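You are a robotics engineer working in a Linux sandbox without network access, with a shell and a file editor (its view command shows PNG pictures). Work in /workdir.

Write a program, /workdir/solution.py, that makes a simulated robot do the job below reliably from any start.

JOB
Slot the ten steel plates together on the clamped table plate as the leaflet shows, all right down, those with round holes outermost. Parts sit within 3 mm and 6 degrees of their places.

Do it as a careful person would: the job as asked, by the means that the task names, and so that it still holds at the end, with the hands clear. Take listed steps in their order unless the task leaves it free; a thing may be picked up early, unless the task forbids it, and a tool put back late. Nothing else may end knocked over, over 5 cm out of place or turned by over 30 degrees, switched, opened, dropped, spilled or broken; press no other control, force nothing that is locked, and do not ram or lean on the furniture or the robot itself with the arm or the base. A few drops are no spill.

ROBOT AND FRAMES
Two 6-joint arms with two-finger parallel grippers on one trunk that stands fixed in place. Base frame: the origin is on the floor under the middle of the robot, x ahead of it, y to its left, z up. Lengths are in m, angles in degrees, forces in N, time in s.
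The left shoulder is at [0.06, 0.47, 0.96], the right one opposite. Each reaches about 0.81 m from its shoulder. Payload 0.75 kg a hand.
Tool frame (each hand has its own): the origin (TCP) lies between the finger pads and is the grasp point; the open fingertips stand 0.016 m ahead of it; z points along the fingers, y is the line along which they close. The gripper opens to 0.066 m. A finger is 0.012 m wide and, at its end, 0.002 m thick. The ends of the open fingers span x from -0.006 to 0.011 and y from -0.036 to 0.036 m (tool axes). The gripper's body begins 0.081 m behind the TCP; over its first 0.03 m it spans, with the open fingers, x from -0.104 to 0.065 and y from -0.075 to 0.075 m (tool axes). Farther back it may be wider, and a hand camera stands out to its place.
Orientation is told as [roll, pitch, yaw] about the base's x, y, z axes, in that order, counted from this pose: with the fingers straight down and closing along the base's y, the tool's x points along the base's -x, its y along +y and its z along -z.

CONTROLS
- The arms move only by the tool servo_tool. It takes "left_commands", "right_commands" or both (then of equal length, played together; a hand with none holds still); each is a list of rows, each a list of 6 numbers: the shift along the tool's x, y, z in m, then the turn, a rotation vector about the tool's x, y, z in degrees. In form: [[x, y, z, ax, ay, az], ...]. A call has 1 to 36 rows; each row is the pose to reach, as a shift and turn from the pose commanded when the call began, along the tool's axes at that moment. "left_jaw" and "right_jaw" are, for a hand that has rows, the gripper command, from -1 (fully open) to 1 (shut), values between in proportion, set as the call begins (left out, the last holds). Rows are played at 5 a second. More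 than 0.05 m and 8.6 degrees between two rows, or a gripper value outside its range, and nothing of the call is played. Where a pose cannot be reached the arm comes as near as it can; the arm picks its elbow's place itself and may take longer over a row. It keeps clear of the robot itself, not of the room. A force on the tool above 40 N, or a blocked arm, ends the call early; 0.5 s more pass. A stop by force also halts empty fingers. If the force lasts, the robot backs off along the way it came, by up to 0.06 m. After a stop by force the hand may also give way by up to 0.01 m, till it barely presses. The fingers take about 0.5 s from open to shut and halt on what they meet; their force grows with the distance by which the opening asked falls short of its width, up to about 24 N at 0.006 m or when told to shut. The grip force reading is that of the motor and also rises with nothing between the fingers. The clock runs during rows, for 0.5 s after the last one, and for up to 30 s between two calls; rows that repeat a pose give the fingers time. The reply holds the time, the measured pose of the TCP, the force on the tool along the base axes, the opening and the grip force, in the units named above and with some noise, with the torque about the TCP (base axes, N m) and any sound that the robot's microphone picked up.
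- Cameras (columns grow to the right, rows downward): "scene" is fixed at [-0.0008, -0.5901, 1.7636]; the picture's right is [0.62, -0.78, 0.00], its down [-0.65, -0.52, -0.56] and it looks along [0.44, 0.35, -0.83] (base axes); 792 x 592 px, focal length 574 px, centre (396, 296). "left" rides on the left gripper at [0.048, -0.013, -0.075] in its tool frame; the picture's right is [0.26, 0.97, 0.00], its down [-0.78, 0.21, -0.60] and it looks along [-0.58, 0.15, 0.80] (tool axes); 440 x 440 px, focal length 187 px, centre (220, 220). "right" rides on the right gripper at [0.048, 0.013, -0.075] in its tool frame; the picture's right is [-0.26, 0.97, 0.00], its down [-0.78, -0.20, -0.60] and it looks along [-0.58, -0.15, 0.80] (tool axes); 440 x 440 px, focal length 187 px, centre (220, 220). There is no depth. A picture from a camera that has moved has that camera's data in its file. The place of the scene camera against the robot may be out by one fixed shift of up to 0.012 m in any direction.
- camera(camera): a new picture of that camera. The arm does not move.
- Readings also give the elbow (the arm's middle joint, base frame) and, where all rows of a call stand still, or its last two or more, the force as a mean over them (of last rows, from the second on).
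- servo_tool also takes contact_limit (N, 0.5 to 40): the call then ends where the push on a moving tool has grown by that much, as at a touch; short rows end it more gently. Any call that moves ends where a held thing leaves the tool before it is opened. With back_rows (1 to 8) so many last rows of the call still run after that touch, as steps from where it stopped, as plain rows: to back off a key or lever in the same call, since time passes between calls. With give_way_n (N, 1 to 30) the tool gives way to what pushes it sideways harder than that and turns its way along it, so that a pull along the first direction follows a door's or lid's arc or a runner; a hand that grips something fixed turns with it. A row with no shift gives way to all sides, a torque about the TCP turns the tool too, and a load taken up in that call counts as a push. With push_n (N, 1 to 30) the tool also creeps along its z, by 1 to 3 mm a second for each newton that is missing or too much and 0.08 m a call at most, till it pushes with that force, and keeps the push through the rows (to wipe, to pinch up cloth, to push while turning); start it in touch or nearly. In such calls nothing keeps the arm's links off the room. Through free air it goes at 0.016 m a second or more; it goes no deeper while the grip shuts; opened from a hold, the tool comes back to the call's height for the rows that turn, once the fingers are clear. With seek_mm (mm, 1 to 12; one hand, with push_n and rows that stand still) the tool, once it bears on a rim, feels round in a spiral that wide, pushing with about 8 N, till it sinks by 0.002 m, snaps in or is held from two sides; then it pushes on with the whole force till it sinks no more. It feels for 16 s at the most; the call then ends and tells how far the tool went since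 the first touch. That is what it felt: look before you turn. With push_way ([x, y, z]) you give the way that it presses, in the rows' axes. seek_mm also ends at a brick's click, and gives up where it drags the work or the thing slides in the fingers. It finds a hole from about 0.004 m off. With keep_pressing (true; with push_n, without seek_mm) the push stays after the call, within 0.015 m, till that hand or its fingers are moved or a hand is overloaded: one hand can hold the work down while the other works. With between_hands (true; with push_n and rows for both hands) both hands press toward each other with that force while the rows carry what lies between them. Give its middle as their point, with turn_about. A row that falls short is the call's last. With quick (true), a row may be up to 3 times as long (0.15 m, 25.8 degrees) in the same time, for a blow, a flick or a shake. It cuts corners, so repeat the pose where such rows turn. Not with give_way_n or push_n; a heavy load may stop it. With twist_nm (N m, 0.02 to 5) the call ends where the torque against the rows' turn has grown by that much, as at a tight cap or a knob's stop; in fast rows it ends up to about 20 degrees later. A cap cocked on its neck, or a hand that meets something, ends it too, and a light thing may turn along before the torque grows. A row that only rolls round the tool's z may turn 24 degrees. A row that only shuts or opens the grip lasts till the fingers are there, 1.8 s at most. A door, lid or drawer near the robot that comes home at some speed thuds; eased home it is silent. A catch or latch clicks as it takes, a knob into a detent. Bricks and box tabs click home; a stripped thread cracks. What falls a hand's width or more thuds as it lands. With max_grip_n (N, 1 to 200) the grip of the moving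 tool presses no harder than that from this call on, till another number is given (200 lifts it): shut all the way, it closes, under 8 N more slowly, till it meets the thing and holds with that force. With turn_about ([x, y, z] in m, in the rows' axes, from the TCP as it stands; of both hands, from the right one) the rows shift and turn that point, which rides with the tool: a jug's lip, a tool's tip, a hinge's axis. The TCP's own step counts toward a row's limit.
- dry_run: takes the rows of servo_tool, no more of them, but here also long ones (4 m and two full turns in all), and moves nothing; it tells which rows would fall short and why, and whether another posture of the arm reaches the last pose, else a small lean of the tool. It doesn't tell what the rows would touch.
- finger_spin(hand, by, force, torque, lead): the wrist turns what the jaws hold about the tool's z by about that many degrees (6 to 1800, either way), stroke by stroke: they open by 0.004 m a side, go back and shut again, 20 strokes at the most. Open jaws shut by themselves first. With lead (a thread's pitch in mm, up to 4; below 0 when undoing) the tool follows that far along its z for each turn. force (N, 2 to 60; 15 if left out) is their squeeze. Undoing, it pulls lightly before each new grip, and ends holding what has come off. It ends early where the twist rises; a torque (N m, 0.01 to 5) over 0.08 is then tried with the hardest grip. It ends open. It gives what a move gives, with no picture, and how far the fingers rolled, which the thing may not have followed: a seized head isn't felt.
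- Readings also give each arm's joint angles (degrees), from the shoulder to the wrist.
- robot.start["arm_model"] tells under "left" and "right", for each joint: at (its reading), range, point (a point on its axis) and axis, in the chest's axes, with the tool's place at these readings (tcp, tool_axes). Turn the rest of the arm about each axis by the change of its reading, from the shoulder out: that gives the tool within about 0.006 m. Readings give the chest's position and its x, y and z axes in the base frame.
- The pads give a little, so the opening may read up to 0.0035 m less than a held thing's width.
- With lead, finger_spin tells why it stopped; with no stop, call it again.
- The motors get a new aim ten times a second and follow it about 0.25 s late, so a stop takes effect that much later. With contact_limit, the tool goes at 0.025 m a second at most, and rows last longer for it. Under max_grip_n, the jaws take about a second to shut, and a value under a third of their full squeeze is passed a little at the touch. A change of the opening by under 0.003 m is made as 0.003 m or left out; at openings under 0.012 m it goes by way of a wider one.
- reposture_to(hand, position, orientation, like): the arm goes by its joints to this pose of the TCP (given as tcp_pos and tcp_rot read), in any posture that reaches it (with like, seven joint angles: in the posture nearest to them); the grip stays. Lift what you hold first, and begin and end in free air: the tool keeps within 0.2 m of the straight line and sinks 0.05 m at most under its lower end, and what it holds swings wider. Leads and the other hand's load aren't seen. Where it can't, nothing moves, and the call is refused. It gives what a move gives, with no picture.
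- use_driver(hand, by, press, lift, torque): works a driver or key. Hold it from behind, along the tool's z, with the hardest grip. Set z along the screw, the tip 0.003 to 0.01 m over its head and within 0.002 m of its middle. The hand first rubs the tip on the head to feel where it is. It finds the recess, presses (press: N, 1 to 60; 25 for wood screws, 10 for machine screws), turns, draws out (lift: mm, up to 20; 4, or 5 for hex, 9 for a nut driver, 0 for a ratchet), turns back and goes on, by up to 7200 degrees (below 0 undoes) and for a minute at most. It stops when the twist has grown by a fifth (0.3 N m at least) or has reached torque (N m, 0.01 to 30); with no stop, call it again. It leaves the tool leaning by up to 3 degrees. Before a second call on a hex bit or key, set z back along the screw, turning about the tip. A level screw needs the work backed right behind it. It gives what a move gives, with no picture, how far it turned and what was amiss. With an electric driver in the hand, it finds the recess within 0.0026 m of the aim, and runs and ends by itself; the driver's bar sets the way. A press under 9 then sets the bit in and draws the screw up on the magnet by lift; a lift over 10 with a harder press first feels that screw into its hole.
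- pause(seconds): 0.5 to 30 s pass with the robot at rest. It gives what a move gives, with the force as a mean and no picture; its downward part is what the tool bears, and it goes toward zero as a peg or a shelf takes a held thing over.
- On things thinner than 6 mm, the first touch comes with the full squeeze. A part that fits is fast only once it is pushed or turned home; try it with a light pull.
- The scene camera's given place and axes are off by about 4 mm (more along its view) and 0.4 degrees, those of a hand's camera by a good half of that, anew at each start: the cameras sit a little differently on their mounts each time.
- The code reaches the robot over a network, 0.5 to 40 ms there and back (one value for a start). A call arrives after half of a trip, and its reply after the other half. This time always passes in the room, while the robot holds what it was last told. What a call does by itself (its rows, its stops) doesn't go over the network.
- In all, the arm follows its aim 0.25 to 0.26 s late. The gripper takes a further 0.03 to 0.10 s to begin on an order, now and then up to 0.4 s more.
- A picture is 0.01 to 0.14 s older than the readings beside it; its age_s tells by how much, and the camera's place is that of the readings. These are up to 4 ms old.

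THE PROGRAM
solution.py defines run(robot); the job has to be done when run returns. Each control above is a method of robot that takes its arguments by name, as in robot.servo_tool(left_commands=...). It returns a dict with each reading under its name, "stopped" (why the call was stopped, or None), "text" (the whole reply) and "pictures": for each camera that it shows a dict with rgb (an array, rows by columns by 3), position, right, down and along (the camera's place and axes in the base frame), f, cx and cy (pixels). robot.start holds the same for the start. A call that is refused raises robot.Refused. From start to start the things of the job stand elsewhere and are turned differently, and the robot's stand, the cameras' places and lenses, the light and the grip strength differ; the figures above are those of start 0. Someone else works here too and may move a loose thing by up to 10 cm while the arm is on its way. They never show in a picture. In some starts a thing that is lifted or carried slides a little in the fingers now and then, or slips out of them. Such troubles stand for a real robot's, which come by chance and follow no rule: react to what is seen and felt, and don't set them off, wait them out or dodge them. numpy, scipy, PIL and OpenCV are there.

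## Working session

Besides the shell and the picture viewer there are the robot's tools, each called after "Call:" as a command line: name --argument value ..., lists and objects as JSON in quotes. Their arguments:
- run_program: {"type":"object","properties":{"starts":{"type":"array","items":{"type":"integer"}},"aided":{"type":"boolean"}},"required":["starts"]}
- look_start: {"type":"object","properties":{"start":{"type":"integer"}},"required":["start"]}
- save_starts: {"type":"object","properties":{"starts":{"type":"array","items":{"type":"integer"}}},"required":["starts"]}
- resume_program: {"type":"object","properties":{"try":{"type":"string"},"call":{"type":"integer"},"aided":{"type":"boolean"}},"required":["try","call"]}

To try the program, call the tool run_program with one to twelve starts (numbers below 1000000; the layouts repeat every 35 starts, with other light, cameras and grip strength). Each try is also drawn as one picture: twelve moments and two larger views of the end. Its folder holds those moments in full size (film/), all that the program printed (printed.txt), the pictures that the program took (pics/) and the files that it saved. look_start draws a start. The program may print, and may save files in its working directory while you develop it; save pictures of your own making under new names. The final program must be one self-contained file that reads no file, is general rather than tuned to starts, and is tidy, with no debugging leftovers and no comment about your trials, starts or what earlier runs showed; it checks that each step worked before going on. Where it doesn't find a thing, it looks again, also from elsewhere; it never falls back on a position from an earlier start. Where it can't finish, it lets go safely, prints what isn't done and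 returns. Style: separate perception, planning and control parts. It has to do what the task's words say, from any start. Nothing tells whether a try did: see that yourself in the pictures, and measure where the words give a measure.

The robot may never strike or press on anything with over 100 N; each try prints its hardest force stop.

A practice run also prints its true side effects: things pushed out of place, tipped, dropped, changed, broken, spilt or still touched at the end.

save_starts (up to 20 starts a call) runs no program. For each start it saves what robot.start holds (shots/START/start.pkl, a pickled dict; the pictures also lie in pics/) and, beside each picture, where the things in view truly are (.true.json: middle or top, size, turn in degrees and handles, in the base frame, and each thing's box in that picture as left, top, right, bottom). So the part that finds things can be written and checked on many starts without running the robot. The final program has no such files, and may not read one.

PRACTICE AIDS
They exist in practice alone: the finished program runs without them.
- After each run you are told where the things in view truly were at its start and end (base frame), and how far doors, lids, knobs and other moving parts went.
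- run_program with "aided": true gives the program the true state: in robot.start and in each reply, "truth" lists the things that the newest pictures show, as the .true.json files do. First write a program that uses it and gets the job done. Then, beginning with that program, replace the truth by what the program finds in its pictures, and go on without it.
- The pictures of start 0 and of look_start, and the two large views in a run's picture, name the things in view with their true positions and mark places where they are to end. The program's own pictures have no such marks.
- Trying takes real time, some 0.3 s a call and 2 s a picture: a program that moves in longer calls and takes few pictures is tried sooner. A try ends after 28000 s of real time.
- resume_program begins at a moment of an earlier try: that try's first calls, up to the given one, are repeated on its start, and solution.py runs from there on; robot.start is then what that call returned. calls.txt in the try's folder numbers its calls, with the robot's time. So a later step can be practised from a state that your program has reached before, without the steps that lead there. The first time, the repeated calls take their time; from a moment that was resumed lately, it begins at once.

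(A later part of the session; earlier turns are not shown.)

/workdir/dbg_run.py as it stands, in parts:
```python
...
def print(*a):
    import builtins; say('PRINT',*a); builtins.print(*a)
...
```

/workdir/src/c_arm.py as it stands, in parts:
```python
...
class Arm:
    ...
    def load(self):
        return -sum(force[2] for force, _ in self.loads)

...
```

```bash
cd /workdir && cp -r src src_v28 && for d in runs/028_*; do echo $d; grep GLANCE $d/log.txt | sed 's/.*\[//; s/\] sup//' | awk '{printf "%s/%s/%s ", $2,$3,$5} NR%3==0{printf "| "}'; echo; done; awk '/=== plate/{n++} n>=7' runs/028_start25/log.txt | cut -c1-200 | grep -v "^left_\|^right_" | tail -75
```

```text
runs/028_start15
0.5/0./0. -0.1/1.2/1.5 -0.1/1.4/1.6 | -0.1/0.1/0. -0./0.6/0.2 0./0.8/0.2 | 0.3/0./-0. -0.1/-0.2/0.7 -0.1/-0.4/0.9 | -0.3/0./0. -0.3/-0./0. -0./0.4/0.1 | 0./0.4/0.2 0.8/0.1/-0. -0.1/0.3/-0.6 | -0./0.1/-0.4 0./0.1/-0. -0.1/0.2/-1.2 | -0./0.1/-0.9 0.3/0./-0. 0./1.3/0.6 | -0./0.9/1.1 -0.1/0.1/-0. -0.1/0.7/-0.7 | -0./0.4/-0.6 -0./0./-0. -0./1.3/0.4 | -0./0.6/0.6 -0./0.1/-0. -0.1/0.4/-0.5 | -0./0.5/0.2 -0./0./-0. -0./0.3/-0.3 | -0./-0.1/-0.5 0./0./-0. -0./0.2/-1. | -0./0./-1.2 0.1/0./-0. 0./1.3/1.1 | -0./0.9/1.5 
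runs/028_start17
-0.6/0./0. -0./1.1/0.9 0./0.9/0.9 | -0.1/-0.1/-0. 0.2/-2./-0.7 0./-0.3/-0.9 | -0.1/-0./-0. -0./0.4/-0.1 -0./0.5/0.4 | -0./-0./-0. 0.1/-1./-3.4 0.2/-2.9/-2.7 | 0.5/0./-0. -0./0.3/0.1 -0./0.2/0.4 | -0.2/0./-0. -0./0.2/-0.6 0./0.3/-0.4 | 0.1/0./0. 0./0.5/1. 0./0.2/1. | -0.2/0./0. -0./0.4/-0.1 -0./0.4/-0.6 | 0./0./-0. 0./0.1/0.3 0./-0.1/0.1 | -0.2/-0./0. -0./0.2/0.1 -0./0.2/0. | -0./0./0. -0./0.4/0.8 -0./0.3/0.9 | -0.2/-0./0. 0./0.1/2.5 0./0.2/2.4 | 0./0.1/-0. 0./0.2/0.4 -0./0.2/0.5 | 
runs/028_start19
-0.7/0./0. -0./1./0.5 -0./0.8/0.9 | -0.1/-0./-0. -0./0.6/-0.1 0./0.7/-0.2 | 0./0./-0. -0./0.5/-0.1 -0./0.4/0.3 | -0.1/-0./-0. 0./0.5/-0.1 -0./0.4/-0. | 1.7/0.1/-0. -0./0.7/-0.8 -0./0.2/0.1 | 0.1/0./-0. -0.1/0.2/-1.1 -0.1/0.1/-1. | -0./0.1/-0. 0./0.7/-0.1 0./0.4/2.1 | 0.7/0./-0. -0.1/0.4/-0.7 -0.1/-0.4/-0.7 | -0.1/0.1/-0. 0./0.5/-0.2 0./0.4/-0.2 | 0.2/0./-0. -0.1/0.8/-1.5 -0.1/0.9/-2. | -0.3/0./-0. -0./0.4/-1.2 -0./0.4/-0.8 | 0.1/0.1/-0. -0.1/0.8/-1.4 -0.1/0.7/-1.7 | -0.1/0./-0. 0./0.3/-0.1 0./0.2/0.1 | 0.3/0./0. 
runs/028_start20
-0.7/0./0. -0./1.4/-0.2 -0.1/-0.9/-1.5 | -0.1/-0./-0. 0./0.1/-0.4 0./0./-0.4 | 0.1/0./0. -0./-0./-0.1 -0./-0.2/0.3 | -0.1/-0./-0. -0.2/-0.1/-0. -0./0.2/0.4 | -0./0.1/0.4 0.6/0./-0. -0.1/0.9/-0.4 | -0.1/0.6/0.5 0.2/0./-0. -0.1/2.9/-1.8 | -0./2.9/-0.8 0./0./0. 0./0.6/0.6 | 0./0.1/0. -0.4/0./-0. -0./2.9/-0.6 | 0./2.6/-0.1 -0.1/0./-0. 0./0.4/0.5 | 0./0.1/0.7 -0.1/0./-0. -0./0.7/0.6 | -0./0.6/1.4 0.3/0./-0. -0.1/0.8/-0.3 | -0./-0.1/-0.3 0.1/0./-0. -0./0.8/-1.7 | -0./0.6/-2.2 -0.2/0.1/-0. 0./0.5/0.3 | 0./-0.2/0. 
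runs/028_start23
-2.6/-0./-0. -0.1/0.5/1.1 -0.1/0.8/1.5 | -0.3/-0./-0. 0./0.6/-0.7 0./0.5/-0.6 | 0.3/-0./-0. -0.1/-0.7/0.3 -0.1/-0.6/0.7 | -0.2/-0./0. 0./0.1/0.3 -0./-0.1/1. | -0./0./0. -0.1/0.2/3.1 0.8/0.1/-0. | -0.1/0.5/-0.2 -0./0.3/0.2 -0.2/0./-0. | -0.1/0.9/-0.6 -0./0.8/-0.3 -0.3/0.1/-0. | 0.1/0./0.1 0.1/-0.7/-0.7 -0.5/0./0. | -0./0.9/-0.6 0./0.8/-0.9 -0.2/0./-0. | 0.1/-0.4/-0.5 0.1/-0.8/-0.4 -0.1/0./-0. | -0.1/0.2/-0. -0./0.4/-0.2 -0.1/0./-0. | -0./0.6/-0.4 -0./0.4/-0.2 -0.2/0./-0. | -0./0.2/0. -0./0.3/-0.3 -0.4/0./-0. | 0.1/-0.5/0.2 0.1/-0.9/-0.4 
runs/028_start25
-2.7/0./0. -0.1/-0.2/2.1 -0.1/-0.1/1.9 | -0.2/-0./-0. 0./-0.6/-1.3 0.1/-0.9/-0.8 | 0.2/0./0. -0.1/-0.5/0.5 -0.1/-0.3/0.9 | -0.1/0./0. 0./-0.5/-0.3 -0./-0.7/0.3 | -0.9/0./-0. -0.1/0.7/-0.6 -0./0.4/-0.3 | -0.2/0.1/-0. -0.1/1.1/-1.9 -0.1/1./-0.6 | 0.3/0./-0. -0./0./-0. 
    0.17 False [531.1 -91.5 777.1] yaw -0.1 holes 0.05 [0.14 0.   0.   0.   0.57]
    0.17 False [ 541.3 -230.2  778.3] yaw -0.4 holes 0.00 [0.  0.  0.  0.  0.7]
    0.17 False [ 566.1 -271.2  773.4] yaw -0.0 holes 0.00 [0.   0.   0.   0.   0.57]
    0.17 False [ 515.7 -373.1  774.5] yaw -180.0 holes 0.09 [0.   0.   0.   0.   0.39]
#106 c406  l surprise [-0.2  1.8 -0.3 -0.1 -0.1  0. ] sup 0.63
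#107 c408  l surprise [-0.3  0.2 -0.2 -0.   0.2  0.1] sup 0.50
#108 c410 DROPPED VIEW 
#109 c413  r surprise [ 0.2  9.  -0.9  0.1 -0.   0. ] sup 0.35
#110 c415  r surprise [-1.  11.1  9.9 -1.1  1.5 -0.4] sup 0.49
#111 c417  r surprise [-1.4 -1.   0.2  0.5 -0.   0.2] sup 0.41
SURVEY False table [  3.6   7.3 -28.9   0.    0.    0. ]
    0.17 True [ 578.5 -367.5  749.6] yaw 179.8 holes 0.57 [0.   0.   0.   0.   0.56 0.   0.62 0.69 0.74 0.58]
    0.17 True [ 577.9 -275.8  751.1] yaw -0.1 holes 0.52 [0.   0.   0.   0.   0.62 0.   0.03 0.64 0.54 0.68]
    0.17 False [579.9   5.2 778.3] yaw 1.8 holes 0.12 [0.6  0.43 0.   0.   0.41 0.46 0.45 0.05 0.18 0.  ]
    0.17 False [ 732.6 -196.1  758.5] yaw 96.0 holes 0.20 [0.   0.   0.15 0.   0.33 0.   0.22 0.28 0.27 0.52]
    0.17 False [582.9 -88.  777.2] yaw -0.4 holes 0.09 [0.14 0.   0.   0.   0.47 0.   0.29 0.41 0.11 0.  ]
#112 c420  l surprise [ 1.   1.4 -1.2 -0.7 -0.6 -0.5] sup 0.62
#113 c422  l surprise [-0.9  2.2 -0.7  0.7  0.1  0.2] sup 0.64
#114 c424 DROPPED VIEW 
#115 c426  l surprise [-0.6 -0.5  0.1  0.4  0.1  0. ] sup 0.68
#116 c429  r surprise [-0.   1.2  0.9  1.   0.6  0.5] sup 0.65
#117 c431  r surprise [ 1.   1.5 -0.5  0.6 -0.4  0.1] sup 0.69
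#118 c433  r surprise [-0.4 -0.1  1.  -1.1 -0.5 -0.1] sup 0.70
#119 c435  r surprise [ 0.4 -1.9  0.6  0.  -0.3 -0.2] sup 0.70
SURVEY True table [  3.6   7.3 -28.9   0.    0.    0. ]
    0.17 True [ 579.2 -368.8  749. ] yaw 179.8 holes 0.56 [0.   0.   0.   0.   0.6  0.   0.62 0.7  0.74 0.6  0.   0.   0.   0.48 0.59 0.73 0.72]
    0.17 True [ 579.3 -277.1  748.8] yaw -0.1 holes 0.55 [0.   0.   0.   0.   0.61 0.   0.08 0.66 0.53 0.68 0.   0.   0.   0.44 0.8  0.69 0.68]
    0.17 False [ 579.5 -231.   748.7] yaw 179.9 holes 0.05 [0.   0.   0.   0.   0.7  0.   0.28 0.6  0.43 0.59 0.   0.   0.   0.44 0.54 0.57 0.63]
    0.17 False [ 579.7 -185.   748.4] yaw -0.1 holes 0.10 [0.47 0.   0.   0.   0.61 0.   0.21 0.6  0.57 0.66 0.31 0.   0.   0.51 0.62 0.35 0.65]
    0.17 False [580.1   5.2 778.4] yaw 1.8 holes 0.12 [0.61 0.4  0.   0.   0.43 0.42 0.45 0.28 0.38 0.   0.41 0.   0.   0.53 0.   0.   0.  ]
=== plate [ 0.58 -0.22  0.72] to [0.58 0.09 0.73] call 436
> reach_for c436
   go r [-1.   0.1  3.1  0.2 -0.3 -0.2] q [ 35.  30. 101. -54.  27. -99.] F [2.5, 2.2, 3.6] w 0.0201
#120 c439  r surprise [-1.  -0.9 -1.2 -0.3  0.2 -0.4] sup 0.68
      plate moved [-0.1 -0.1  0.3 -0.2  0.  -0. ] sup [0.67] off [  -0.6 -311.2   -5.    -0.     0.    -0.1] ERR [-0.6 -0.1  1. ] yaw -0.1 tilt 0.0/0
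   go r [-0.8 -0.4 -1.6 -0.  -0.1 -0.1] q [ 35.  33. 101. -59.  26. -94.] F [-5.9, -3.6, 4.1] w 0.0201
#121 c441  r surprise [-0.7 -0.5 -0.4  0.   0.2 -0.1] sup 0.69
      plate moved [ 0.2 -0.1  0.5  0.  -0.  -0. ] sup [0.74] off [  -0.4 -311.2   -4.5    0.    -0.    -0.1] ERR [-0.4 -0.2  1.5] yaw -0.1 tilt 0.0/0
   go r [-0.8 -1.5  0.4  0.   0.1 -0.2] q [ 34.  36. 101. -64.  24. -89.] F [-5.6, -4.0, 4.1] w 0.0201
> close_on c442
#122 c444 GLANCE [-0.  -0.   0.   0.1 -0.   0.3] sup 0.66
> carry c444
   STOPPED call 445 time_s: 1021.0
PRINT Looking again, since the right arm was stopped: stopped in row 7 (right hand): the held thing left the tool; the commanded pose is now the measured one
> take_stock c445
> let_go c445
> retreat c446
> retreat c446
   go r [ 0.8  0.5  7.8  0.6 -1.1 -0. ] q [  35.   23.   99.  -44.   33. -111.] F [-0.6, -1.4, -6.1] w 0.013
#123 c453  l surprise [ 0.4  0.7  0.2 -0.1  0.1 -0.1] sup 0.61 r surprise [-0.6 -0.3 -0.4  0.1 -0.   0. ] sup 0.61
   FAULT [0.58 0.09 0.73] [ 0.   0.   6.  -0.   4.6  0. ]
> straighten c453
#124 c455  l surprise [ 0.3  0.4  0.1 -0.1  0.1 -0. ] sup 0.60 r surprise [ 0.9  0.7 -0.5  0.2 -0.2  0. ] sup 0.63
> retreat c455
> retreat c456
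> find_plates c457
#125 c459  l surprise [-0.   1.  -0.2 -0.3 -0.   0.2] sup 0.63
#126 c461  l surprise [-0.7 -0.5  0.2 -0.  -0.3 -0.2] sup 0.57
#127 c463  l surprise [-0.2  0.2 -0.   0.   0.1  0.1] sup 0.55
#128 c465  l surprise [-0.1 -0.2  0.2  0.1  0.   0.1] sup 0.71
#129 c468  r surprise [-0.5 -0.4 -0.6  0.   0.1 -0. ] sup 0.59
#130 c470  r surprise [-0.5  0.  -0.2  0.  -0.2 -0.2] sup 0.42
#131 c472  r surprise [-0.   0.8  0.3 -0.2  0.1 -0.1] sup 0.64
SURVEY True table [  3.6   7.3 -28.9   0.    0.    0. ]
    0.17 True [ 579.7 -369.2  748.8] yaw -0.1 holes 0.50 [0.   0.   0.   0.   0.59 0.68 0.58]
    0.17 True [ 579.4 -277.2  748.7] yaw -0.1 holes 0.56 [0.   0.   0.   0.   0.61 0.61 0.68]
    0.17 False [ 579.8 -185.2  749.4] yaw 0.0 holes 0.20 [0.48 0.   0.   0.   0.58 0.41 0.69]
    0.17 False [ 577.6 -231.4  748.6] yaw -179.6 holes 0.02 [0.   0.   0.   0.   0.67 0.45 0.59]
    0.17 False [ 637.1 -472.7  739.3] yaw -0.1 holes 0.10 [0.   0.   0.   0.   0.24 0.8  0.33]
=== plate [ 0.64 -0.47  0.71] to [0.58 0.09 0.73] call 473
PRINT Giving up, since the right hand has no good grip on a plate
> retreat c473
> retreat c473
PRINT Not done: 5 plates are not slotted in, and 0 are not right down.
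real time 1997
```

```bash
cd /workdir && grep -B22 -A22 "not where it was" runs/028_start25/log.txt | cut -c1-200 | grep -v "^left_\|^right_"; for s in 25 23 20 15; do echo "--- $s"; grep -m1 -B9 STOPPED runs/028_start$s/log.txt | cut -c1-190; done
```

```text
SURVEY False table [  3.6   7.3 -28.9   0.    0.    0. ]
    0.17 True [ 579.6 -369.4  748.7] yaw -0.1 holes 0.48 [0.   0.   0.   0.   0.59 0.67 0.56]
    0.17 True [ 579.5 -277.3  748.7] yaw -0.1 holes 0.55 [0.   0.   0.   0.   0.64 0.62 0.67]
    0.17 False [ 579.8 -185.2  749.1] yaw -0.0 holes 0.15 [0.51 0.   0.   0.   0.59 0.42 0.67]
    0.17 False [ 579.6 -231.4  749. ] yaw 179.9 holes 0.04 [0.   0.   0.   0.   0.72 0.48 0.58]
    0.17 False [ 578.9 -472.2  740.1] yaw 179.8 holes 0.16 [0.   0.   0.   0.   0.31 0.8  0.33]
#90 c362  l surprise [-0.9  3.4 -0.6  0.5 -0.4  0.6] sup 0.59
#91 c364  l surprise [-0.5  0.6 -0.8 -0.1  0.2  0.2] sup 0.42
#92 c366 DROPPED VIEW 
#93 c369  r surprise [-0.4  1.1  0.2  0.6 -0.3  0.4] sup 0.61
#94 c371  r surprise [ 0.2 -2.5 -0.3  1.1 -1.   0. ] sup 0.50
#95 c373  r surprise [ 0.3  1.1 -0.5  0.3  0.5  0.1] sup 0.69
SURVEY True table [  3.6   7.3 -28.9   0.    0.    0. ]
    0.17 True [ 579.2 -368.9  749.1] yaw -0.2 holes 0.55 [0.   0.   0.   0.   0.59 0.67 0.59 0.   0.54 0.71 0.76 0.62]
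    0.17 True [ 579.1 -277.   749.2] yaw -0.1 holes 0.57 [0.   0.   0.   0.   0.64 0.63 0.67 0.   0.29 0.68 0.56 0.7 ]
    0.17 False [ 579.4 -231.2  749. ] yaw 179.9 holes 0.02 [0.   0.   0.   0.   0.73 0.48 0.59 0.   0.08 0.59 0.41 0.59]
    0.17 False [ 579.6 -185.1  748.8] yaw -0.1 holes 0.21 [0.48 0.   0.   0.   0.58 0.43 0.67 0.   0.37 0.59 0.54 0.66]
    0.17 False [ 745.1 -240.   752.3] yaw 95.4 holes 0.21 [0.   0.   0.   0.   0.37 0.32 0.39 0.   0.26 0.28 0.24 0.48]
=== plate [ 0.75 -0.23  0.72] to [0.58 0.09 0.73] call 374
> reach_for c374
   go r [ 0.9 -2.1 -2.  -0.2  0.3 -0. ] q [ 4. 68. 35. 51. 56. 55.] F [-18.8, -0.8, 3.0] w 0.0198
#96 c377 DROPPED VIEW 
PRINT Looking again, since the plate is not where it was
> take_stock c377
> retreat c377
> retreat c377
   go r [-0.7 -0.6 -2.1 -0.2 -0.  -0. ] q [ 4. 62. 33. 47. 61. 62.] F [4.8, 0.1, -4.1] w 0.0198
#97 c384  l surprise [ 0.5  0.8  0.4  0.   0.  -0.1] sup 0.51 r surprise [-0.8 -0.4 -0.4  0.   0.   0.1] sup 0.59
   FAULT [0.58 0.09 0.73] [0. 0. 4. 0. 0. 0.]
> straighten c384
#98 c386  l surprise [ 0.1  0.4  0.1 -0.1  0.1 -0. ] sup 0.52 r surprise [ 1.3  0.7 -0.3  0.2 -0.1  0. ] sup 0.58
> retreat c386
> retreat c387
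> find_plates c388
#99 c390  l surprise [-0.2  1.5 -0.9 -0.4 -0.2  0.2] sup 0.63
#100 c392  l surprise [-1.1 -0.6 -0.1 -0.  -0.5 -0.3] sup 0.57
#101 c394  l surprise [-0.1  0.2 -0.2  0.2  0.1  0. ] sup 0.56
#102 c396  l surprise [-0.1 -0.1  0.3  0.1  0.   0.1] sup 0.71
#103 c399  r surprise [-0.3  0.1 -0.6 -0.  -0.1 -0.2] sup 0.62
#104 c401 DROPPED VIEW 
#105 c403 DROPPED VIEW 
SURVEY False table [  3.6   7.3 -28.9   0.    0.    0. ]
    0.17 False [580.2   5.1 778.4] yaw 1.8 holes 0.12 [0.6  0.42 0.   0.   0.45]
    0.17 False [531.1 -91.5 777.1] yaw -0.1 holes 0.05 [0.14 0.   0.   0.   0.57]
    0.17 False [ 541.3 -230.2  778.3] yaw -0.4 holes 0.00 [0.  0.  0.  0.  0.7]
--- 25
#77 c324  l surprise [ 7.7 -6.  12.9  1.4 -0.  -0.7] sup 0.63
      plate moved [ 0.   0.5  0.1  0.2 -0.  -0. ] sup [0.73] off [-0.2  1.5 -0.4  0.1 -0.1  0.7] ERR [-0.2  0.4 -0.4] yaw -0.3 tilt 0.2/0
   go l [-1.1 -1.4 -0.2  0.1  0.2  0.3] q [  51.   56.   50.  -35.   53. -102.] F [-8.4, 13.0, 1.3] w 0.0202
#78 c326  l surprise [ 1.3 -0.8  0.9  0.   0.4 -0.1] sup 0.66
      plate moved [-0.1  0.   0.3  0.2  0.1  0. ] sup [0.74] off [-0.3  1.5 -0.1  0.3 -0.   0.7] ERR [-0.3  0.4 -0.1] yaw -0.3 tilt 0.3/0
   go l [ 0.4 -1.   0.   0.2  0.4 -0.2] q [  51.   58.   50.  -36.   52. -101.] F [0.1, -2.2, 2.6] w 0.0202
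> close_on c327
#79 c329 GLANCE [-0.   0.3  0.   0.4 -0.   0.1] sup 0.76
> carry c329
   STOPPED call 330 time_s: 577.6
--- 23
> creep c248
   go l [ 1.   1.4  0.7 -0.2  0.4  0.3] q [42. 44. 82. 36. 20. 97.] F [1.5, 2.8, 9.5] w 0.0038
#67 c251  l surprise [ 0.1 -1.1 -0.  -0.3  0.3 -0.4] sup 0.53 r surprise [-1.  -0.  -0.3  0.  -0.2  0.1] sup 0.66
      plate moved [-0.   0.5 -0.8  0.4 -0.3  0. ] sup [0.48 0.72] off [ -0.1   1.1   2.5 -19.5   0.1   0. ] tabs [[0.9, -3.8], [0.9, -3.9]] ERR [-0.4 -1.   0.2] yaw -0.0 tilt 19.5/19
> let_go c251
> stand_up c252
   go l [-2.2  1.6 -0.8  1.2  1.9  0.2] q [ 46.  44.  82. -14.  14. 141.] F [1.7, -0.6, 0.9] w 0.0142
#68 c255  l surprise [ 2.6  1.4 -0.9  0.6 -0.3  1.1] sup 0.54 r surprise [-0.2 -0.2 -0.2  0.  -0.1  0. ] sup 0.65
      plate moved [-0.8 -0.3  0.2 10.4  0.1  0.1] sup [0.57 0.75] off [-0.8  0.4  0.4  3.4  0.1  0.1] tabs [[2.7, -5.3], [2.9, -5.5]] ERR [-0.1 -0.8  0.4] yaw 0.1 tilt 3.4/3
   STOPPED call 256 time_s: 818.2
--- 20
#46 c182  l surprise [-0.   0.1  0.  -0.  -0.  -0.1] sup 0.76
      plate moved [-0.  -0.1 -0.1 -0.  -0.1  0.1] sup [0.69] off [305.  -48.7  -5.9   0.   -0.    0.1] tabs [[-46.7, -12.0], [-46.6, -11.9]] ERR [-0.3 -0.   0.1] yaw 0.1 tilt 0.0/0
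   go l [-0.6 -0.1 -0.8 -0.1  0.4 -0.2] q [ 3. 41. 82. 41. 60. 72.] F [0.9, -0.7, 3.8] w 0.0197
#47 c184  l surprise [-0.1 -0.2  0.2 -0.1 -0.  -0.1] sup 0.00
      plate moved [ 0.1 -0.  -0.1  0.  -0.   0.1] sup [0.68] off [305.1 -48.7  -6.    0.   -0.1   0.1] tabs [[-46.8, -12.0], [-46.6, -11.9]] ERR [-0.3  0.1  0. ] yaw 0.1 tilt 0.1/0
   go l [-0.8  0.3 -1.8  0.1  0.3  0. ] q [ 3. 44. 83. 42. 57. 70.] F [4.7, -0.4, 2.1] w 0.0197
> close_on c185
#48 c187 GLANCE [ 0.1 -0.1 -0.  -0.3 -0.   0.2] sup 0.75
> carry c187
   STOPPED call 188 time_s: 363.6
--- 15
#43 c165  l surprise [-0.  -0.  -0.1  0.  -0.1  0. ] sup 0.67
      plate moved [-0.1 -0.   0.1  0.1  0.1  0. ] sup [0.57] off [305.3 -48.4  -4.9  -0.3   0.1   0.1] tabs [[-46.5, -10.8], [-46.4, -11.0]] ERR [-0.7  0.3  1.1] yaw 0.1 tilt 0.3/0
   go l [ 0.7  0.5  1.7  0.2 -0.3  0.1] q [ 4. 42. 80. 36. 62. 75.] F [3.8, 0.2, 3.5] w 0.0198
#44 c167  l surprise [ 0.2  0.2  0.  -0.1  0.  -0. ] sup 0.00
      plate moved [-0.1  0.1 -0.  -0.  -0.   0. ] sup [0.55] off [305.2 -48.3  -4.9  -0.3   0.    0.1] tabs [[-46.4, -10.9], [-46.3, -10.9]] ERR [-0.8  0.2  1.1] yaw 0.1 tilt 0.3/0
   go l [ 0.1  0.1  0.4 -0.2  0.1  0.1] q [ 4. 44. 80. 38. 60. 73.] F [4.4, -0.6, 3.1] w 0.0198
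> close_on c168
#45 c170 GLANCE [-0.  -0.3  0.   0.4  0.  -0.2] sup 0.54
> carry c170
   STOPPED call 171 time_s: 345.8
```

```bash
cd /workdir && awk '/STOPPED/{n++} n>=1' runs/028_start23/log.txt | grep -v "^left_\|^right_\|surprise" | cut -c1-200 | head -100
```

```text
   STOPPED call 256 time_s: 818.2
PRINT Looking again, since the left arm was stopped: stopped in row 6 (left hand): the held thing left the tool; the commanded pose is now the measured one
> take_stock c256
> retreat c256
> retreat c257
   go l [-0.7 -2.1 13.5 -0.6 -1.4 -1.1] q [ 45.  34.  80.   2.  25. 127.] F [-0.6, 0.3, -5.7] w 0.0134
> straighten c264
> retreat c266
> retreat c267
> find_plates c268
SURVEY True table [ 2.3  5.3 -1.4  0.   0.   0.1]
    0.27 True [504.7   4.4 754.1] yaw 89.9 holes 0.25 [0.56 0.52 0.49 0.   0.72 0.72 0.61 0.  ]
    0.17 True [ 579.9 -277.5  748.1] yaw -0.1 holes 0.55 [0.   0.   0.   0.   0.59 0.62 0.62 0.66]
    0.17 False [ 579.8 -323.5  748.2] yaw -0.1 holes 0.12 [0.   0.   0.   0.   0.49 0.57 0.57 0.53]
    0.17 False [ 580.  -185.2  748.6] yaw -0.1 holes 0.07 [0.38 0.   0.   0.   0.53 0.59 0.46 0.65]
    0.17 True [ 579.8 -369.6  748.2] yaw 180.0 holes 0.58 [0.   0.   0.   0.   0.59 0.63 0.66 0.62]
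    0.17 False [ 579.8 -415.8  748.5] yaw 180.0 holes 0.14 [0.   0.   0.   0.   0.41 0.53 0.62 0.39]
    0.17 False [ 579.3 -235.3  750.2] yaw -0.4 holes 0.09 [0.   0.   0.   0.   0.45 0.57 0.39 0.49]
=== plate [0.51 0.01 0.75] to [0.51 0.01 0.75] call 286
> reach_for c286
   go l [-1.1  0.9 -1.4  0.3  0.   0.3] q [ 37.  51.  58.  31.  54. 113.] F [3.0, -2.1, 2.4] w 0.0198
      plate moved [-0.1  0.1  0.2 -0.4  0.   0.2] sup [0.52] off [-0.7  0.4  0.3  0.   0.   0.2] tabs [[2.3, -5.7], [2.6, -5.7]] ERR [-0.4 -0.7  0.3] yaw 0.2 tilt 0.0/0
   go l [-0.8  0.5 -1.9  0.1  0.1 -0.1] q [ 37.  52.  59.  33.  51. 110.] F [-0.1, 0.8, 3.2] w 0.0198
   FAULT [0.66 0.01 0.75] [ 0.   0.   0.   6.5 -0.  -0. ]
      plate moved [-0.  -0.2  0.2 -0.2 -0.1 -0.2] sup [0.51] off [-0.7  0.3  0.5 -0.1 -0.1 -0. ] tabs [[2.3, -5.6], [2.3, -5.4]] ERR [-0.3 -0.7  0.5] yaw -0.0 tilt 0.2/0
   go l [-2.1  0.5 -4.2  0.3  0.8 -0.1] q [ 37.  55.  59.  34.  49. 109.] F [-4.1, 3.9, 3.3] w 0.0198
     nudge [-1.1  0.7 -4.2  0.3  0.5 -0.1] F [-0.7, 2.7, 2.2]
     nudge [-1.   1.1 -4.4  0.4  0.4 -0.1] F [-10.1, 6.3, 1.8]
     nudge [-2.2  1.3 -4.5  0.6  0.7 -0.2] F [-10.3, 7.3, 0.3]
     nudge [-0.   0.6 -0.4  0.5  0.7 -0.3] F [-12.3, 8.0, 0.5]
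> close_on c296
#81 c298 GLANCE [ 0.  -0.   0.  -0.   0.   0.3] sup 0.52
> carry c298
   go l [ -3.5   3.8 -24.6   1.3   1.3   0.5] q [ 37.  54.  57.  32.  53. 112.] F [11.9, -8.5, -15.0] w 0.0038
#82 c300 GLANCE [ 1.1 -0.1  0.2 -0.1  3.1 -0. ] sup 0.48
   STOPPED call 301 time_s: 937.9
PRINT Once more, since the left arm was stopped: stopped in row 7 (left hand): the arm was blocked; the commanded pose is now the measured one
> carry c301
   go l [ 3.1 -2.2 11.  -1.  -1.4  0.1] q [ 37.  50.  51.  28.  63. 118.] F [0.1, 0.1, -9.5] w 0.0038
   go l [ 3.  -1.6 15.8 -1.2 -1.6  0.2] q [ 37.  48.  50.  28.  66. 120.] F [-2.7, 1.7, -9.4] w 0.0038
   go l [ 2.6 -1.6 11.7 -1.1 -1.6  0.2] q [ 41.  38.  73.  25.  37. 111.] F [13.7, -10.9, -6.1] w 0.0038
      plate moved [-1.7 -0.1  0.4  0.   3.   0.1] sup [0.5  0.59] off [ -4.4  -3.9  97.3 -15.7   4.   -0.2] tabs [[-2.9, 94.4], [-4.3, 87.6]] ERR [-0.1  0.1  0.4] yaw 0.2 tilt 16.2/16
> set_down c307
   go l [ 6.5 -4.4 16.6 -1.5 -1.7  0.6] q [ 42.  44.  72.  23.  33. 113.] F [-8.2, 8.1, -1.1] w 0.0038
      plate moved [-0.3 -0.   0.1  0.1  0.3 -0. ] sup [0.55 0.78] off [ -5.7  -8.6  39.4 -15.8   1.6   0.5] tabs [[-8.6, 34.6], [-8.0, 31.7]] ERR [-0.4 -0.1  0.6] yaw 0.3 tilt 15.9/16
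   go l [ 2.2 -0.9  0.4 -0.6 -0.4  0.6] q [ 43.  44.  78.  21.  24. 113.] F [7.9, -7.4, -6.1] w 0.0038
> creep c311
     nudge [ 2.3 -0.4  0.2 -0.2 -1.1  0.2] F [0.6, -0.9, -7.2]
     nudge [ 1.1 -0.5  0.2 -0.4 -0.6  0. ] F [-1.1, -0.5, -6.6]
     nudge [ 0.9 -0.4 -0.  -0.3 -0.4 -0. ] F [-2.6, 1.8, -6.3]
     nudge [-0.   0.3 -0.2  0.1 -0.  -0.2] F [-4.1, 3.5, -7.6]
   go l [ 1.8 -1.8  1.9 -0.4 -0.3  0.2] q [ 44.  44.  80.  20.  21. 112.] F [5.3, -4.2, -3.3] w 0.0038
> drag_in c316
> creep c316
     nudge [ 0.5 -1.8 -0.4 -0.4 -1.1  0.2] F [0.2, -1.3, -3.5]
     nudge [ 1.1  1.4 -1.6 -0.1 -0.5  0.4] F [-6.9, 6.0, -4.5]
     nudge [ 1.8  0.7  0.6 -0.2 -0.1  0.3] F [3.9, -3.3, -3.5]
     nudge [ 1.6  0.4  0.1 -0.4 -0.3  0.3] F [0.5, 0.1, -4.4]
     nudge [ 0.3  0.3 -1.1  0.1 -0.2  0.2] F [-5.2, 3.9, -5.0]
     nudge [ 0.3  0.2  0.2  0.3 -0.   0.3] F [-5.3, 4.2, -4.1]
     nudge [0.3 0.2 0.2 0.3 0.  0.3] F [-6.0, 5.0, -3.2]
     nudge [-0.8 -1.   0.4 -0.1  0.3 -0.3] F [1.6, -0.9, -3.7]
> creep c324
     nudge [ 1.3  0.3  0.2 -0.4 -0.4  0.2] F [-6.0, 3.6, -3.3]
     nudge [ 1.5  0.4 -0.1 -0.4 -0.2  0.4] F [-4.7, 4.2, -5.3]
     nudge [ 1.4 -0.5  0.9  0.1 -0.2  0.3] F [-5.8, 5.7, -4.2]
     nudge [ 0.9 -0.7 -0.1  0.1 -0.7  0.3] F [-5.9, 5.1, -3.9]
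     nudge [ 0.5  0.5  0.5  0.  -0.   0. ] F [-7.3, 5.6, -4.4]
   go l [ 1.6  0.3  1.4 -0.3 -0.1  0.4] q [ 44.  44.  81.  20.  19. 113.] F [6.7, -4.6, 1.0] w 0.0038
      plate moved [ 0.1  0.8 -0.9  0.6 -0.1 -0.4] sup [0.48 0.71] off [  0.2   0.8   2.2 -21.1  -0.1   0.1] tabs [[0.4, -4.1], [0.6, -4.1]] ERR [ 0.3 -0.8 -0.3] yaw 0.1 tilt 21.1/21
      plate moved [-0.1  0.7 -1.   0.5  0.  -0.4] sup [0.49 0.71] off [  0.1   0.7   2.1 -21.2   0.1   0. ] tabs [[0.4, -4.2], [0.4, -4.4]] ERR [ 0.3 -0.9 -0.4] yaw 0.0 tilt 21.2/21
> let_go c334
> stand_up c335
PRINT Looking again, since the left arm does not reach that far
> take_stock c335
> retreat c335
> retreat c336
   go l [ 0.8 -0.7  6.4 -0.8 -0.9  0. ] q [ 44.  34.  78.  13.  30. 120.] F [-0.8, 0.2, -6.2] w 0.013
> straighten c343
> retreat c345
> retreat c346
=== plate [ 0.58 -0.41  0.75] to [ 0.58 -0.06  0.75] call 347
> reach_for c347
   go r [ 3.2  0.5  3.8  0.2 -0.2 -0. ] q [   9.   22.  110.  -13.   22. -158.] F [2.8, 0.5, 3.9] w 0.0203
      plate moved [-0.   0.3  0.5 -0.  -0.  -0.1] sup [0.77] off [  -0.2 -345.6   -5.    -0.1   -0.1   -0.2] ERR [-0.2 -0.5  1. ] yaw -0.2 tilt 0.1/0
   go r [ 2.5 -0.5  1.1  0.  -0.2 -0.3] q [   9.   24.  112.  -14.   17. -157.] F [2.1, 1.6, 3.7] w 0.0203
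      plate moved [0.1 0.1 0.3 0.2 0.  0. ] sup [0.78] off [  -0.1 -345.5   -4.7    0.1   -0.1   -0.1] ERR [-0.1 -0.5  1.3] yaw -0.1 tilt 0.1/0
   go r [ 0.5 -0.3  1.  -0.1 -0.4 -0. ] q [   9.   27.  113.  -16.   14. -154.] F [2.8, 0.0, 4.4] w 0.0203
> close_on c353
#91 c355 GLANCE [-0.   0.8  0.1 -0.2 -0.   0. ] sup 0.77
> carry c355
   go r [-2.6 -0.  -2.  -0.1  0.1 -0. ] q [   9.   22.  113.  -12.   18. -158.] F [0.3, 0.0, -9.8] w 0.0038
#92 c357 GLANCE [-0.9 -0.1  0.5  0.1 -0.2 -0. ] sup 0.82
   go r [-0.9  0.4 -2.4 -0.   0.2 -0.2] q [   9.   16.  109.   -8.   28. -162.] F [-1.1, -0.1, -8.6] w 0.0038
#93 c359 GLANCE [-0.6 -0.   0.3  0.2  0.2  0. ] sup 0.82
   go r [0.3 1.1 1.5 0.1 0.  0.1] q [  47.   47.   54.  -22.   61. -124.] F [-12.7, -14.7, -2.2] w 0.0038
      plate moved [-0.6  0.7 -0.9 -0.2 -0.1  0.1] sup [0.75 0.48] off [ 2.2 -1.  87.6 -0.7 -0.1  0.2] ERR [0.2 0.3 0.6] yaw 0.2 tilt 0.7/0
> slot_in c363
> pass_level c363
   go r [-0.6  0.5  2.2  0.  -0.2  0.2] q [  47.   48.   57.  -23.   57. -121.] F [2.5, 3.1, 1.1] w 0.0038
```

```bash
cd /workdir && cat > an14.sh <<'E'
for d in $1; do echo $d; sed -n '/> shift_grip/,/> drag_in/p' $d/log.txt | grep -v "surprise\|^>" | sed 's/plate moved.*sup/  /; s/ERR.*tilt/tilt/; s/ F \[.*//' | awk '/go l/{sub(/q.*/,""); printf "%s", $0; next} {print}' | tr -s ' ' | cut -c1-250; done
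E
bash an14.sh 'runs/028_*'
```

```text
runs/028_start15
 go l [-0.6 0.6 -2.7 -0. 0.2 0.2] [0.6 0.63] off [68.9 4.1 5.5 1.2 -0. 0.2] tabs [[6.0, -0.5], [6.4, -0.4]] tilt 1.2/1
 go l [ 0.5 -0. -1.3 -0. -0.3 0.1] [0.57 0.63] off [68.9 5.1 5.8 1.2 -0.2 0.4] tabs [[6.9, -0.3], [7.6, 0.1]] tilt 1.2/0
 [0.58 0.7 ] off [69.1 1.1 6.1 -9.5 -0.4 -0. ] tabs [[2.1, -0.5], [2.1, 0.2]] tilt 9.5/9
 go l [-0.9 -0.2 0.2 -0.2 0.2 0.2] go l [-0. 1.4 -0.5 0.1 0. -0.1] go l [ 0.7 2.8 -0.5 -0. 0.2 0.1] go l [ 1.6 4. -0.6 0. 0.2 0.2] [0.58 0.75] off [ 9.2 -0.9 5.7 -16.7 -0. 0.2] tabs [[-0.9, -0.6], [-0.6, -0.6]] tilt 16.7/16
runs/028_start17
 go l [-1.1 0.4 -5.5 0.4 0.4 0.2] [0.78 0.65] off [70.2 3.9 5.7 4.2 -0.3 0.5] tabs [[5.9, -0.4], [6.7, 0.1]] tilt 4.2/4
 go l [-0.7 -0. -0.2 0.2 0.3 -0.2] [0.7 0.67] off [70.1 4.2 5.6 0.1 -0.2 0.4] tabs [[5.8, -0.6], [6.5, -0.2]] tilt 0.3/0
 go l [ 0.1 0.4 1.2 -0. 0.2 -0.3] [0.77 0.69] off [70.1 3.9 5.6 -0.3 -0.2 0.3] tabs [[5.6, -0.5], [6.2, -0.2]] tilt 0.3/0
 [0.73 0.63] off [70.1 3.5 5.8 -5.3 -0.2 -0.2] tabs [[5.2, -0.5], [4.8, -0.2]] tilt 5.3/5
 go l [-0.7 -0.5 -0.3 -0.4 0.2 -0.2] go l [ 2.3 1.1 4.6 0.1 -0.3 -0. ] go l [ 2.6 2.4 1. 0.1 -0.2 0.2] nudge [ 2.2 2.9 -1.8 0.1 -0.2 0.4]
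 nudge [ 2.4 2.9 0.3 0.1 -0. 0.4]
 nudge [ 0.4 -0.2 0.4 -0.3 0.2 -0.1]
 go l [ 1.1 3.4 -0.4 0. 0.1 0.1] [0.75 0.73] off [ 8.6 -1.1 5.8 -13.4 -0.2 0.3] tabs [[-0.8, -0.6], [-0.3, -0.4]] tilt 13.4/13
runs/028_start19
 go l [-0.1 0.3 -1.3 0.2 0.1 0.1] [0.72 0.47] off [70.8 5.1 5.5 5.1 -0.2 0.5] tabs [[7.2, -0.5], [8.1, -0.1]] tilt 5.1/5
 go l [ 0. -0.1 -1. 0.3 -0.1 -0. ] [0.62 0.44] off [70.7 5.5 5.4 0.1 -0.2 0.4] tabs [[7.2, -0.8], [7.9, -0.5]] tilt 0.2/0
 go l [ 1.5 0.2 2.7 -0.1 -0.5 -0.2] [0.58 0.47] off [70.7 4.9 5.4 -0.6 -0.1 0.3] tabs [[6.6, -0.7], [7.1, -0.5]] tilt 0.6/0
 [0.59 0.54] off [70.8 3. 5.7 -5.8 -0.2 -0.2] tabs [[4.5, -0.7], [4.2, -0.4]] tilt 5.8/5
 go l [-2.2 -0.1 -0.1 0.2 0.6 -0.4] go l [ 1.3 3.3 -1.3 0. 0.2 0.5] go l [ 0.4 3.8 -0. 0.3 0.4 0.1] go l [ 1.1 2.4 -1. 0.1 0.1 0.3] [0.64 0.61] off [ 7.7 -1.2 5.9 -13.4 0.1 0.3] tabs [[-0.9, -0.3], [-0.4, -0.5]] tilt 13.4/13
runs/028_start20
 go l [ 4.2 0.5 7.5 -0.4 -0.5 0.2] [0.81 0.46] off [69.6 3.3 5.8 12.4 -0.3 0.5] tabs [[6.2, 0.1], [7.0, 0.7]] tilt 12.4/12
 go l [ 0.3 1.8 0.8 0.1 0.1 -0.1] [0.72 0.5 ] off [69.5 4.3 5.5 -0.6 -0.2 0.1] tabs [[6.2, -0.7], [6.3, -0.3]] tilt 0.7/1
 go l [ 0.3 0.4 -2.5 0.1 -0.1 -0.2] [0.72 0.49] off [69.6 3.9 5.4 -0.2 -0.2 0.1] tabs [[5.8, -0.8], [6.0, -0.4]] tilt 0.3/0
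 [0.75 0.5 ] off [70.2 3.4 5.7 -6.7 -0.3 -0.2] tabs [[4.8, -0.7], [4.5, -0.2]] tilt 6.7/6
 go l [-2.3 -0.1 -0.3 -0.4 0.6 -0.2] go l [ 3.5 2. 6.3 -0.1 -0.5 0. ] nudge [ 2.4 1.5 -2.4 0.2 -0.6 0.4]
 nudge [-1.3 0.3 -3.9 0.1 0.5 0.3]
 nudge [-1.5 -0. 0.9 0.1 0.5 0.1]
 nudge [ 1. -0.7 0.6 0. -0.4 -0.3]
 nudge [ 0.4 -0.7 -1.5 -0. -0.3 -0.1]
 nudge [-1. -1. 4.5 0. 0.2 -0.2]
 nudge [-1.3 -0.8 -1.3 -0.1 0.4 0. ]
 nudge [ 0. -0.6 -0.8 0.1 -0. -0. ]
 go l [ 1.2 3.6 -1. 0.3 0.2 0.2] go l [ 0.8 4.6 -1. 0.2 0.7 0.2] [0.77 0.58] off [ 9.8 -0.7 5.4 -14.5 -0.1 0.5] tabs [[-0.7, -1.0], [0.2, -0.8]] tilt 14.5/14
runs/028_start23
 go l [-0.5 0.8 -1.4 0.2 -0. -0.1] [0.52 0.66] off [70.8 4.1 5.9 0.1 -0.1 0.4] tabs [[5.7, -0.2], [6.4, -0.1]] tilt 0.1/0
 go l [ 1.5 0.5 -0.2 0. -0.6 0.1] [0.6 0.65] off [71. 2.6 5.7 -1.8 -0.1 0.5] tabs [[3.9, -0.5], [4.8, -0.3]] tilt 1.8/0
 [0.49 0.68] off [71.1 1.5 6. -6.4 -0.2 0.2] tabs [[2.6, -0.4], [3.0, -0.1]] tilt 6.5/6
 go l [-1.3 0. 0.2 0.2 0.4 -0. ] go l [1.3 2.4 0.9 0.3 0.4 0.4] go l [ 0.4 3.6 -0.3 0.6 0.1 -0.2] go l [ 2.3 5.5 -0.6 0.1 0.3 0.4] nudge [ 1.9 1.3 0. -0.1 -0.3 0.3]
 nudge [ 1.9 1.2 -0.2 -0.2 -0.4 0.4]
 nudge [ 1.7 1.2 -0.3 -0.1 -0.2 0.3]
 nudge [-0.5 0.6 -0.4 0.2 0.6 0.6]
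 nudge [-0.9 0.5 0.6 0.2 0.7 0.6]
 nudge [-1.9 -3.6 0.6 0. 0.3 -0.2]
 nudge [-2.1 -3.6 0.2 -0. -0. -0.4]
 nudge [-2.1 -3.5 -0. 0. 0.1 -0.2]
 [0.5 0.72] off [ 1.4 2.1 6. -14.9 -0. 0.2] tabs [[2.3, -0.2], [2.6, -0.3]] tilt 14.9/14
runs/028_start25
 go l [-0.9 1.7 -4.7 0.4 0.7 0.6] [0.6 0.68] off [68.8 5.5 5.7 -0.7 -0. 0.4] tabs [[7.1, -0.4], [7.8, -0.3]] tilt 0.7/0
 go l [-1.4 1.1 -5.4 0.5 0.6 0.5] [0.64 0.64] off [68.8 5.6 5.4 0.6 0. 0.4] tabs [[7.2, -0.6], [8.0, -0.6]] tilt 0.6/0
 [0.57 0.66] off [69.2 6.8 6.2 -5. -0.5 0.5] tabs [[7.8, -0.4], [8.7, 0.4]] tilt 5.0/5
 go l [-1. 0.4 -0.4 0.4 0.3 -0.2] go l [ 1.3 5.4 -0.8 0.4 0.7 0.2] go l [ 1.7 3.3 -0.3 0.3 0.1 0.1] go l [ 0.3 3.3 -1.5 0.6 0.5 0.6] [0.65 0.73] off [ 8.3 -2. 5.7 -15.3 -0.1 1. ] tabs [[-2.5, -0.6], [-0.8, -0.7]] tilt 15.3/15
```

```bash
cd /workdir && cat > an15.py <<'E'
import pickle,glob,sys,numpy as np
np.set_printoptions(suppress=True,linewidth=200,precision=2)
for d in sorted(glob.glob(sys.argv[1])):
    D=pickle.load(open(d+'/data.pkl','rb')); print(d)
    for k,e in enumerate(D):
        if len(e['braced'])==2 and abs(np.degrees(e['q'][1])-67)<2:
            p=D[k-1]; f=lambda a:np.degrees(a)
            print('  since prev',f(e['q0']-p['q'])[1:3],'dcmd',f(e['cmd']-p['cmd'])[1:3],'lag',f(e['q']-e['cmd'])[1:3],'miss',f(e['q']-e['goal']),'step',f(e['goal']-e['q0']),'bias',f(e['bias'][:,2]))
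E
python3 an15.py 'runs/028_*'
```

```text
runs/028_start15
  since prev [ 0.09 -0.06] dcmd [-0.09 -0.28] lag [0.92 0.22] miss [ 0.03 -0.08 -0.04 -0.05  0.1  -0.06] step [ 1.42  0.    0.   -7.19 -5.16  2.07] bias [-0.01  0.06]
  since prev [ 0.05 -0.11] dcmd [ 0.03 -0.1 ] lag [1.15 0.86] miss [-0.02 -0.03  0.55  0.16 -0.39 -0.05] step [-0.87  0.    0.    2.72 -3.07 -4.57] bias [0.09 0.01]
  since prev [-0.06  0.14] dcmd [-1.56  0.42] lag [2.52 1.14] miss [ 0.02 -0.13  0.56  0.13 -0.69 -0.32] step [-8.21  0.    0.    5.08 13.94 -2.52] bias [0.09 0.01]
  since prev [-0.04  0.09] dcmd [ 0.87 -0.  ] lag [1.63 0.22] miss [ 0.13  0.13 -0.16 -0.53  0.59  0.71] step [-0.56  0.    0.    1.69 -3.21 -4.13] bias [0.09 0.01]
runs/028_start17
  since prev [ 0.08 -0.19] dcmd [-1.93  0.07] lag [2.57 0.58] miss [ 0.06 -0.07 -0.03 -0.3   0.05  0.23] step [-0.72  0.    0.    1.65 -3.13 -2.91] bias [0.05 0.  ]
  since prev [-0.02 -0.08] dcmd [-0.04 -0.22] lag [1.5  0.54] miss [ 0.06  0.23  0.4  -0.18 -0.23  0.18] step [ 0.24  0.    0.   -1.43 -3.83 -1.29] bias [-0.14  0.02]
  since prev [0. 0.] dcmd [-1.03  0.  ] lag [2.57 0.39] miss [ 0.    0.04 -0.15 -0.08  0.42  0.03] step [-0.95  0.    0.    4.21  1.35 -2.01] bias [-0.14  0.02]
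  since prev [-0.09 -0.09] dcmd [0.75 0.03] lag [ 1.91 -0.33] miss [-0.07  0.18 -0.6   0.    0.58  0.02] step [-7.35  0.    0.    1.5  11.9  -1.01] bias [-0.14  0.02]
  since prev [-0.13  0.16] dcmd [-0.2  -0.66] lag [1.41 0.47] miss [ 0.06  0.14  0.33 -0.17  0.05  0.08] step [ 0.33  0.    0.   -0.15 -3.79 -2.08] bias [-0.14  0.02]
runs/028_start19
  since prev [0.   0.12] dcmd [-0.02 -0.34] lag [ 1.15 -0.04] miss [-0.01 -0.09 -0.26 -0.33  0.57  0.23] step [-0.35  0.    0.    0.01 -3.73 -2.39] bias [-0.05  0.03]
  since prev [0.12 0.23] dcmd [ 0.15 -0.16] lag [1.29 0.07] miss [ 0.01  0.11 -0.03 -0.16  0.01  0.15] step [-0.79  0.    0.    1.9  -3.   -3.46] bias [-0.19 -0.  ]
  since prev [0. 0.] dcmd [ 0.11 -0.03] lag [1.27 0.02] miss [ 0.09  0.09 -0.08 -0.4  -0.08  0.18] step [-0.36  0.    0.    1.76  1.27  0.18] bias [-0.19 -0.  ]
  since prev [-0.1   0.52] dcmd [-1.46  0.03] lag [2.55 0.22] miss [-0.06 -0.07 -0.29  0.01  0.01 -0.34] step [-7.83  0.    0.    3.38 12.28 -2.24] bias [-0.19 -0.  ]
  since prev [-0.12  0.24] dcmd [-0.43  0.29] lag [ 2.82 -0.11] miss [ 0.03  0.12 -0.66 -0.18  0.08  0.05] step [ 0.1   0.    0.   -0.24 -3.63 -2.57] bias [-0.19 -0.  ]
  since prev [0. 0.] dcmd [ 1.64 -0.21] lag [1.2  0.56] miss [-0.01  0.02  0.46 -0.19 -0.01  0.19] step [ 0.18  0.    0.   -1.11  0.76  1.53] bias [-0.19 -0.  ]
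runs/028_start20
  since prev [-0.13  0.08] dcmd [-0.31 -0.15] lag [1.18 0.33] miss [ 0.12  0.05  0.12 -0.24 -0.01  0.6 ] step [ 1.23  0.    0.   -7.49 -5.39  2.82] bias [-0.06  0.02]
  since prev [ 0.02 -0.05] dcmd [-0.5 -0. ] lag [ 1.57 -1.11] miss [-0.22  0.1  -1.39 -0.02  0.54  0.28] step [-0.21  0.    0.    0.27 -3.4  -2.7 ] bias [-0.12  0.06]
  since prev [0. 0.] dcmd [ 0.53 -1.27] lag [0.82 0.39] miss [-0.19 -0.22  0.22  0.09  0.21 -0.34] step [ 0.78  0.    0.   -2.91  2.41  4.56] bias [-0.12  0.06]
  since prev [-0.02  0.07] dcmd [-1.26  0.02] lag [2.33 0.34] miss [-0.03  0.27 -0.09 -0.01 -0.14 -0.38] step [-7.23  0.    0.    2.08 10.83 -2.97] bias [-0.12  0.06]
  since prev [ 0.02 -0.68] dcmd [-0.59  0.29] lag [2.68 0.53] miss [ 0.04 -0.01 -0.09 -0.05 -0.01  0.18] step [-0.12  0.    0.    0.72 -3.42 -2.52] bias [-0.12  0.06]
runs/028_start23
  since prev [-0.   -0.02] dcmd [-1.37  0.  ] lag [ 2.07 -0.16] miss [ 0.18 -0.03 -0.59  0.13  0.38  0.28] step [ 0.54  0.    0.   -3.56 -4.04  0.05] bias [ 0.01 -0.07]
  since prev [-0.01  0.12] dcmd [-1.66  0.21] lag [2.65 0.96] miss [-0.03 -0.16  0.52  0.08 -0.21 -0.39] step [-0.16  0.    0.   -0.73 -3.64 -2.1 ] bias [-0.13 -0.15]
  since prev [-0.03  0.07] dcmd [-0.13  0.63] lag [2.54 0.89] miss [-0.04 -0.2   0.49  0.09 -0.76 -0.47] step [-7.86  0.    0.    3.56 13.64 -1.28] bias [-0.13 -0.15]
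  since prev [-0.01  0.23] dcmd [-0.19 -0.06] lag [1.2  0.28] miss [-0.05 -0.12  0.18 -0.54  0.25  0.13] step [-0.46  0.    0.    2.47 -3.25 -3.79] bias [-0.13 -0.15]
runs/028_start25
  since prev [0.02 0.02] dcmd [-2.09  0.06] lag [ 2.74 -0.03] miss [-0.06  0.09 -0.64  0.03  0.16 -0.08] step [-0.62  0.    0.    1.48 -2.7  -2.81] bias [-0.08  0.04]
  since prev [-0.08  0.21] dcmd [ 0.05 -0.15] lag [1.3  0.03] miss [-0.11  0.32 -0.22 -0.45  0.51  0.71] step [ 0.19  0.    0.    0.12 -4.19 -3.24] bias [-0.    0.04]
  since prev [-0.    0.04] dcmd [ 0.35 -0.15] lag [1.21 0.43] miss [ 0.02  0.26  0.19 -0.38 -0.03  0.44] step [-7.74  0.    0.    0.96 13.67  2.31] bias [-0.    0.04]
  since prev [-0.07  0.13] dcmd [-0.21 -0.46] lag [1.08 0.01] miss [ 0.1   0.11 -0.24 -0.63  0.3   0.7 ] step [-0.63  0.    0.    5.22 -2.16 -4.83] bias [-0.    0.04]
```

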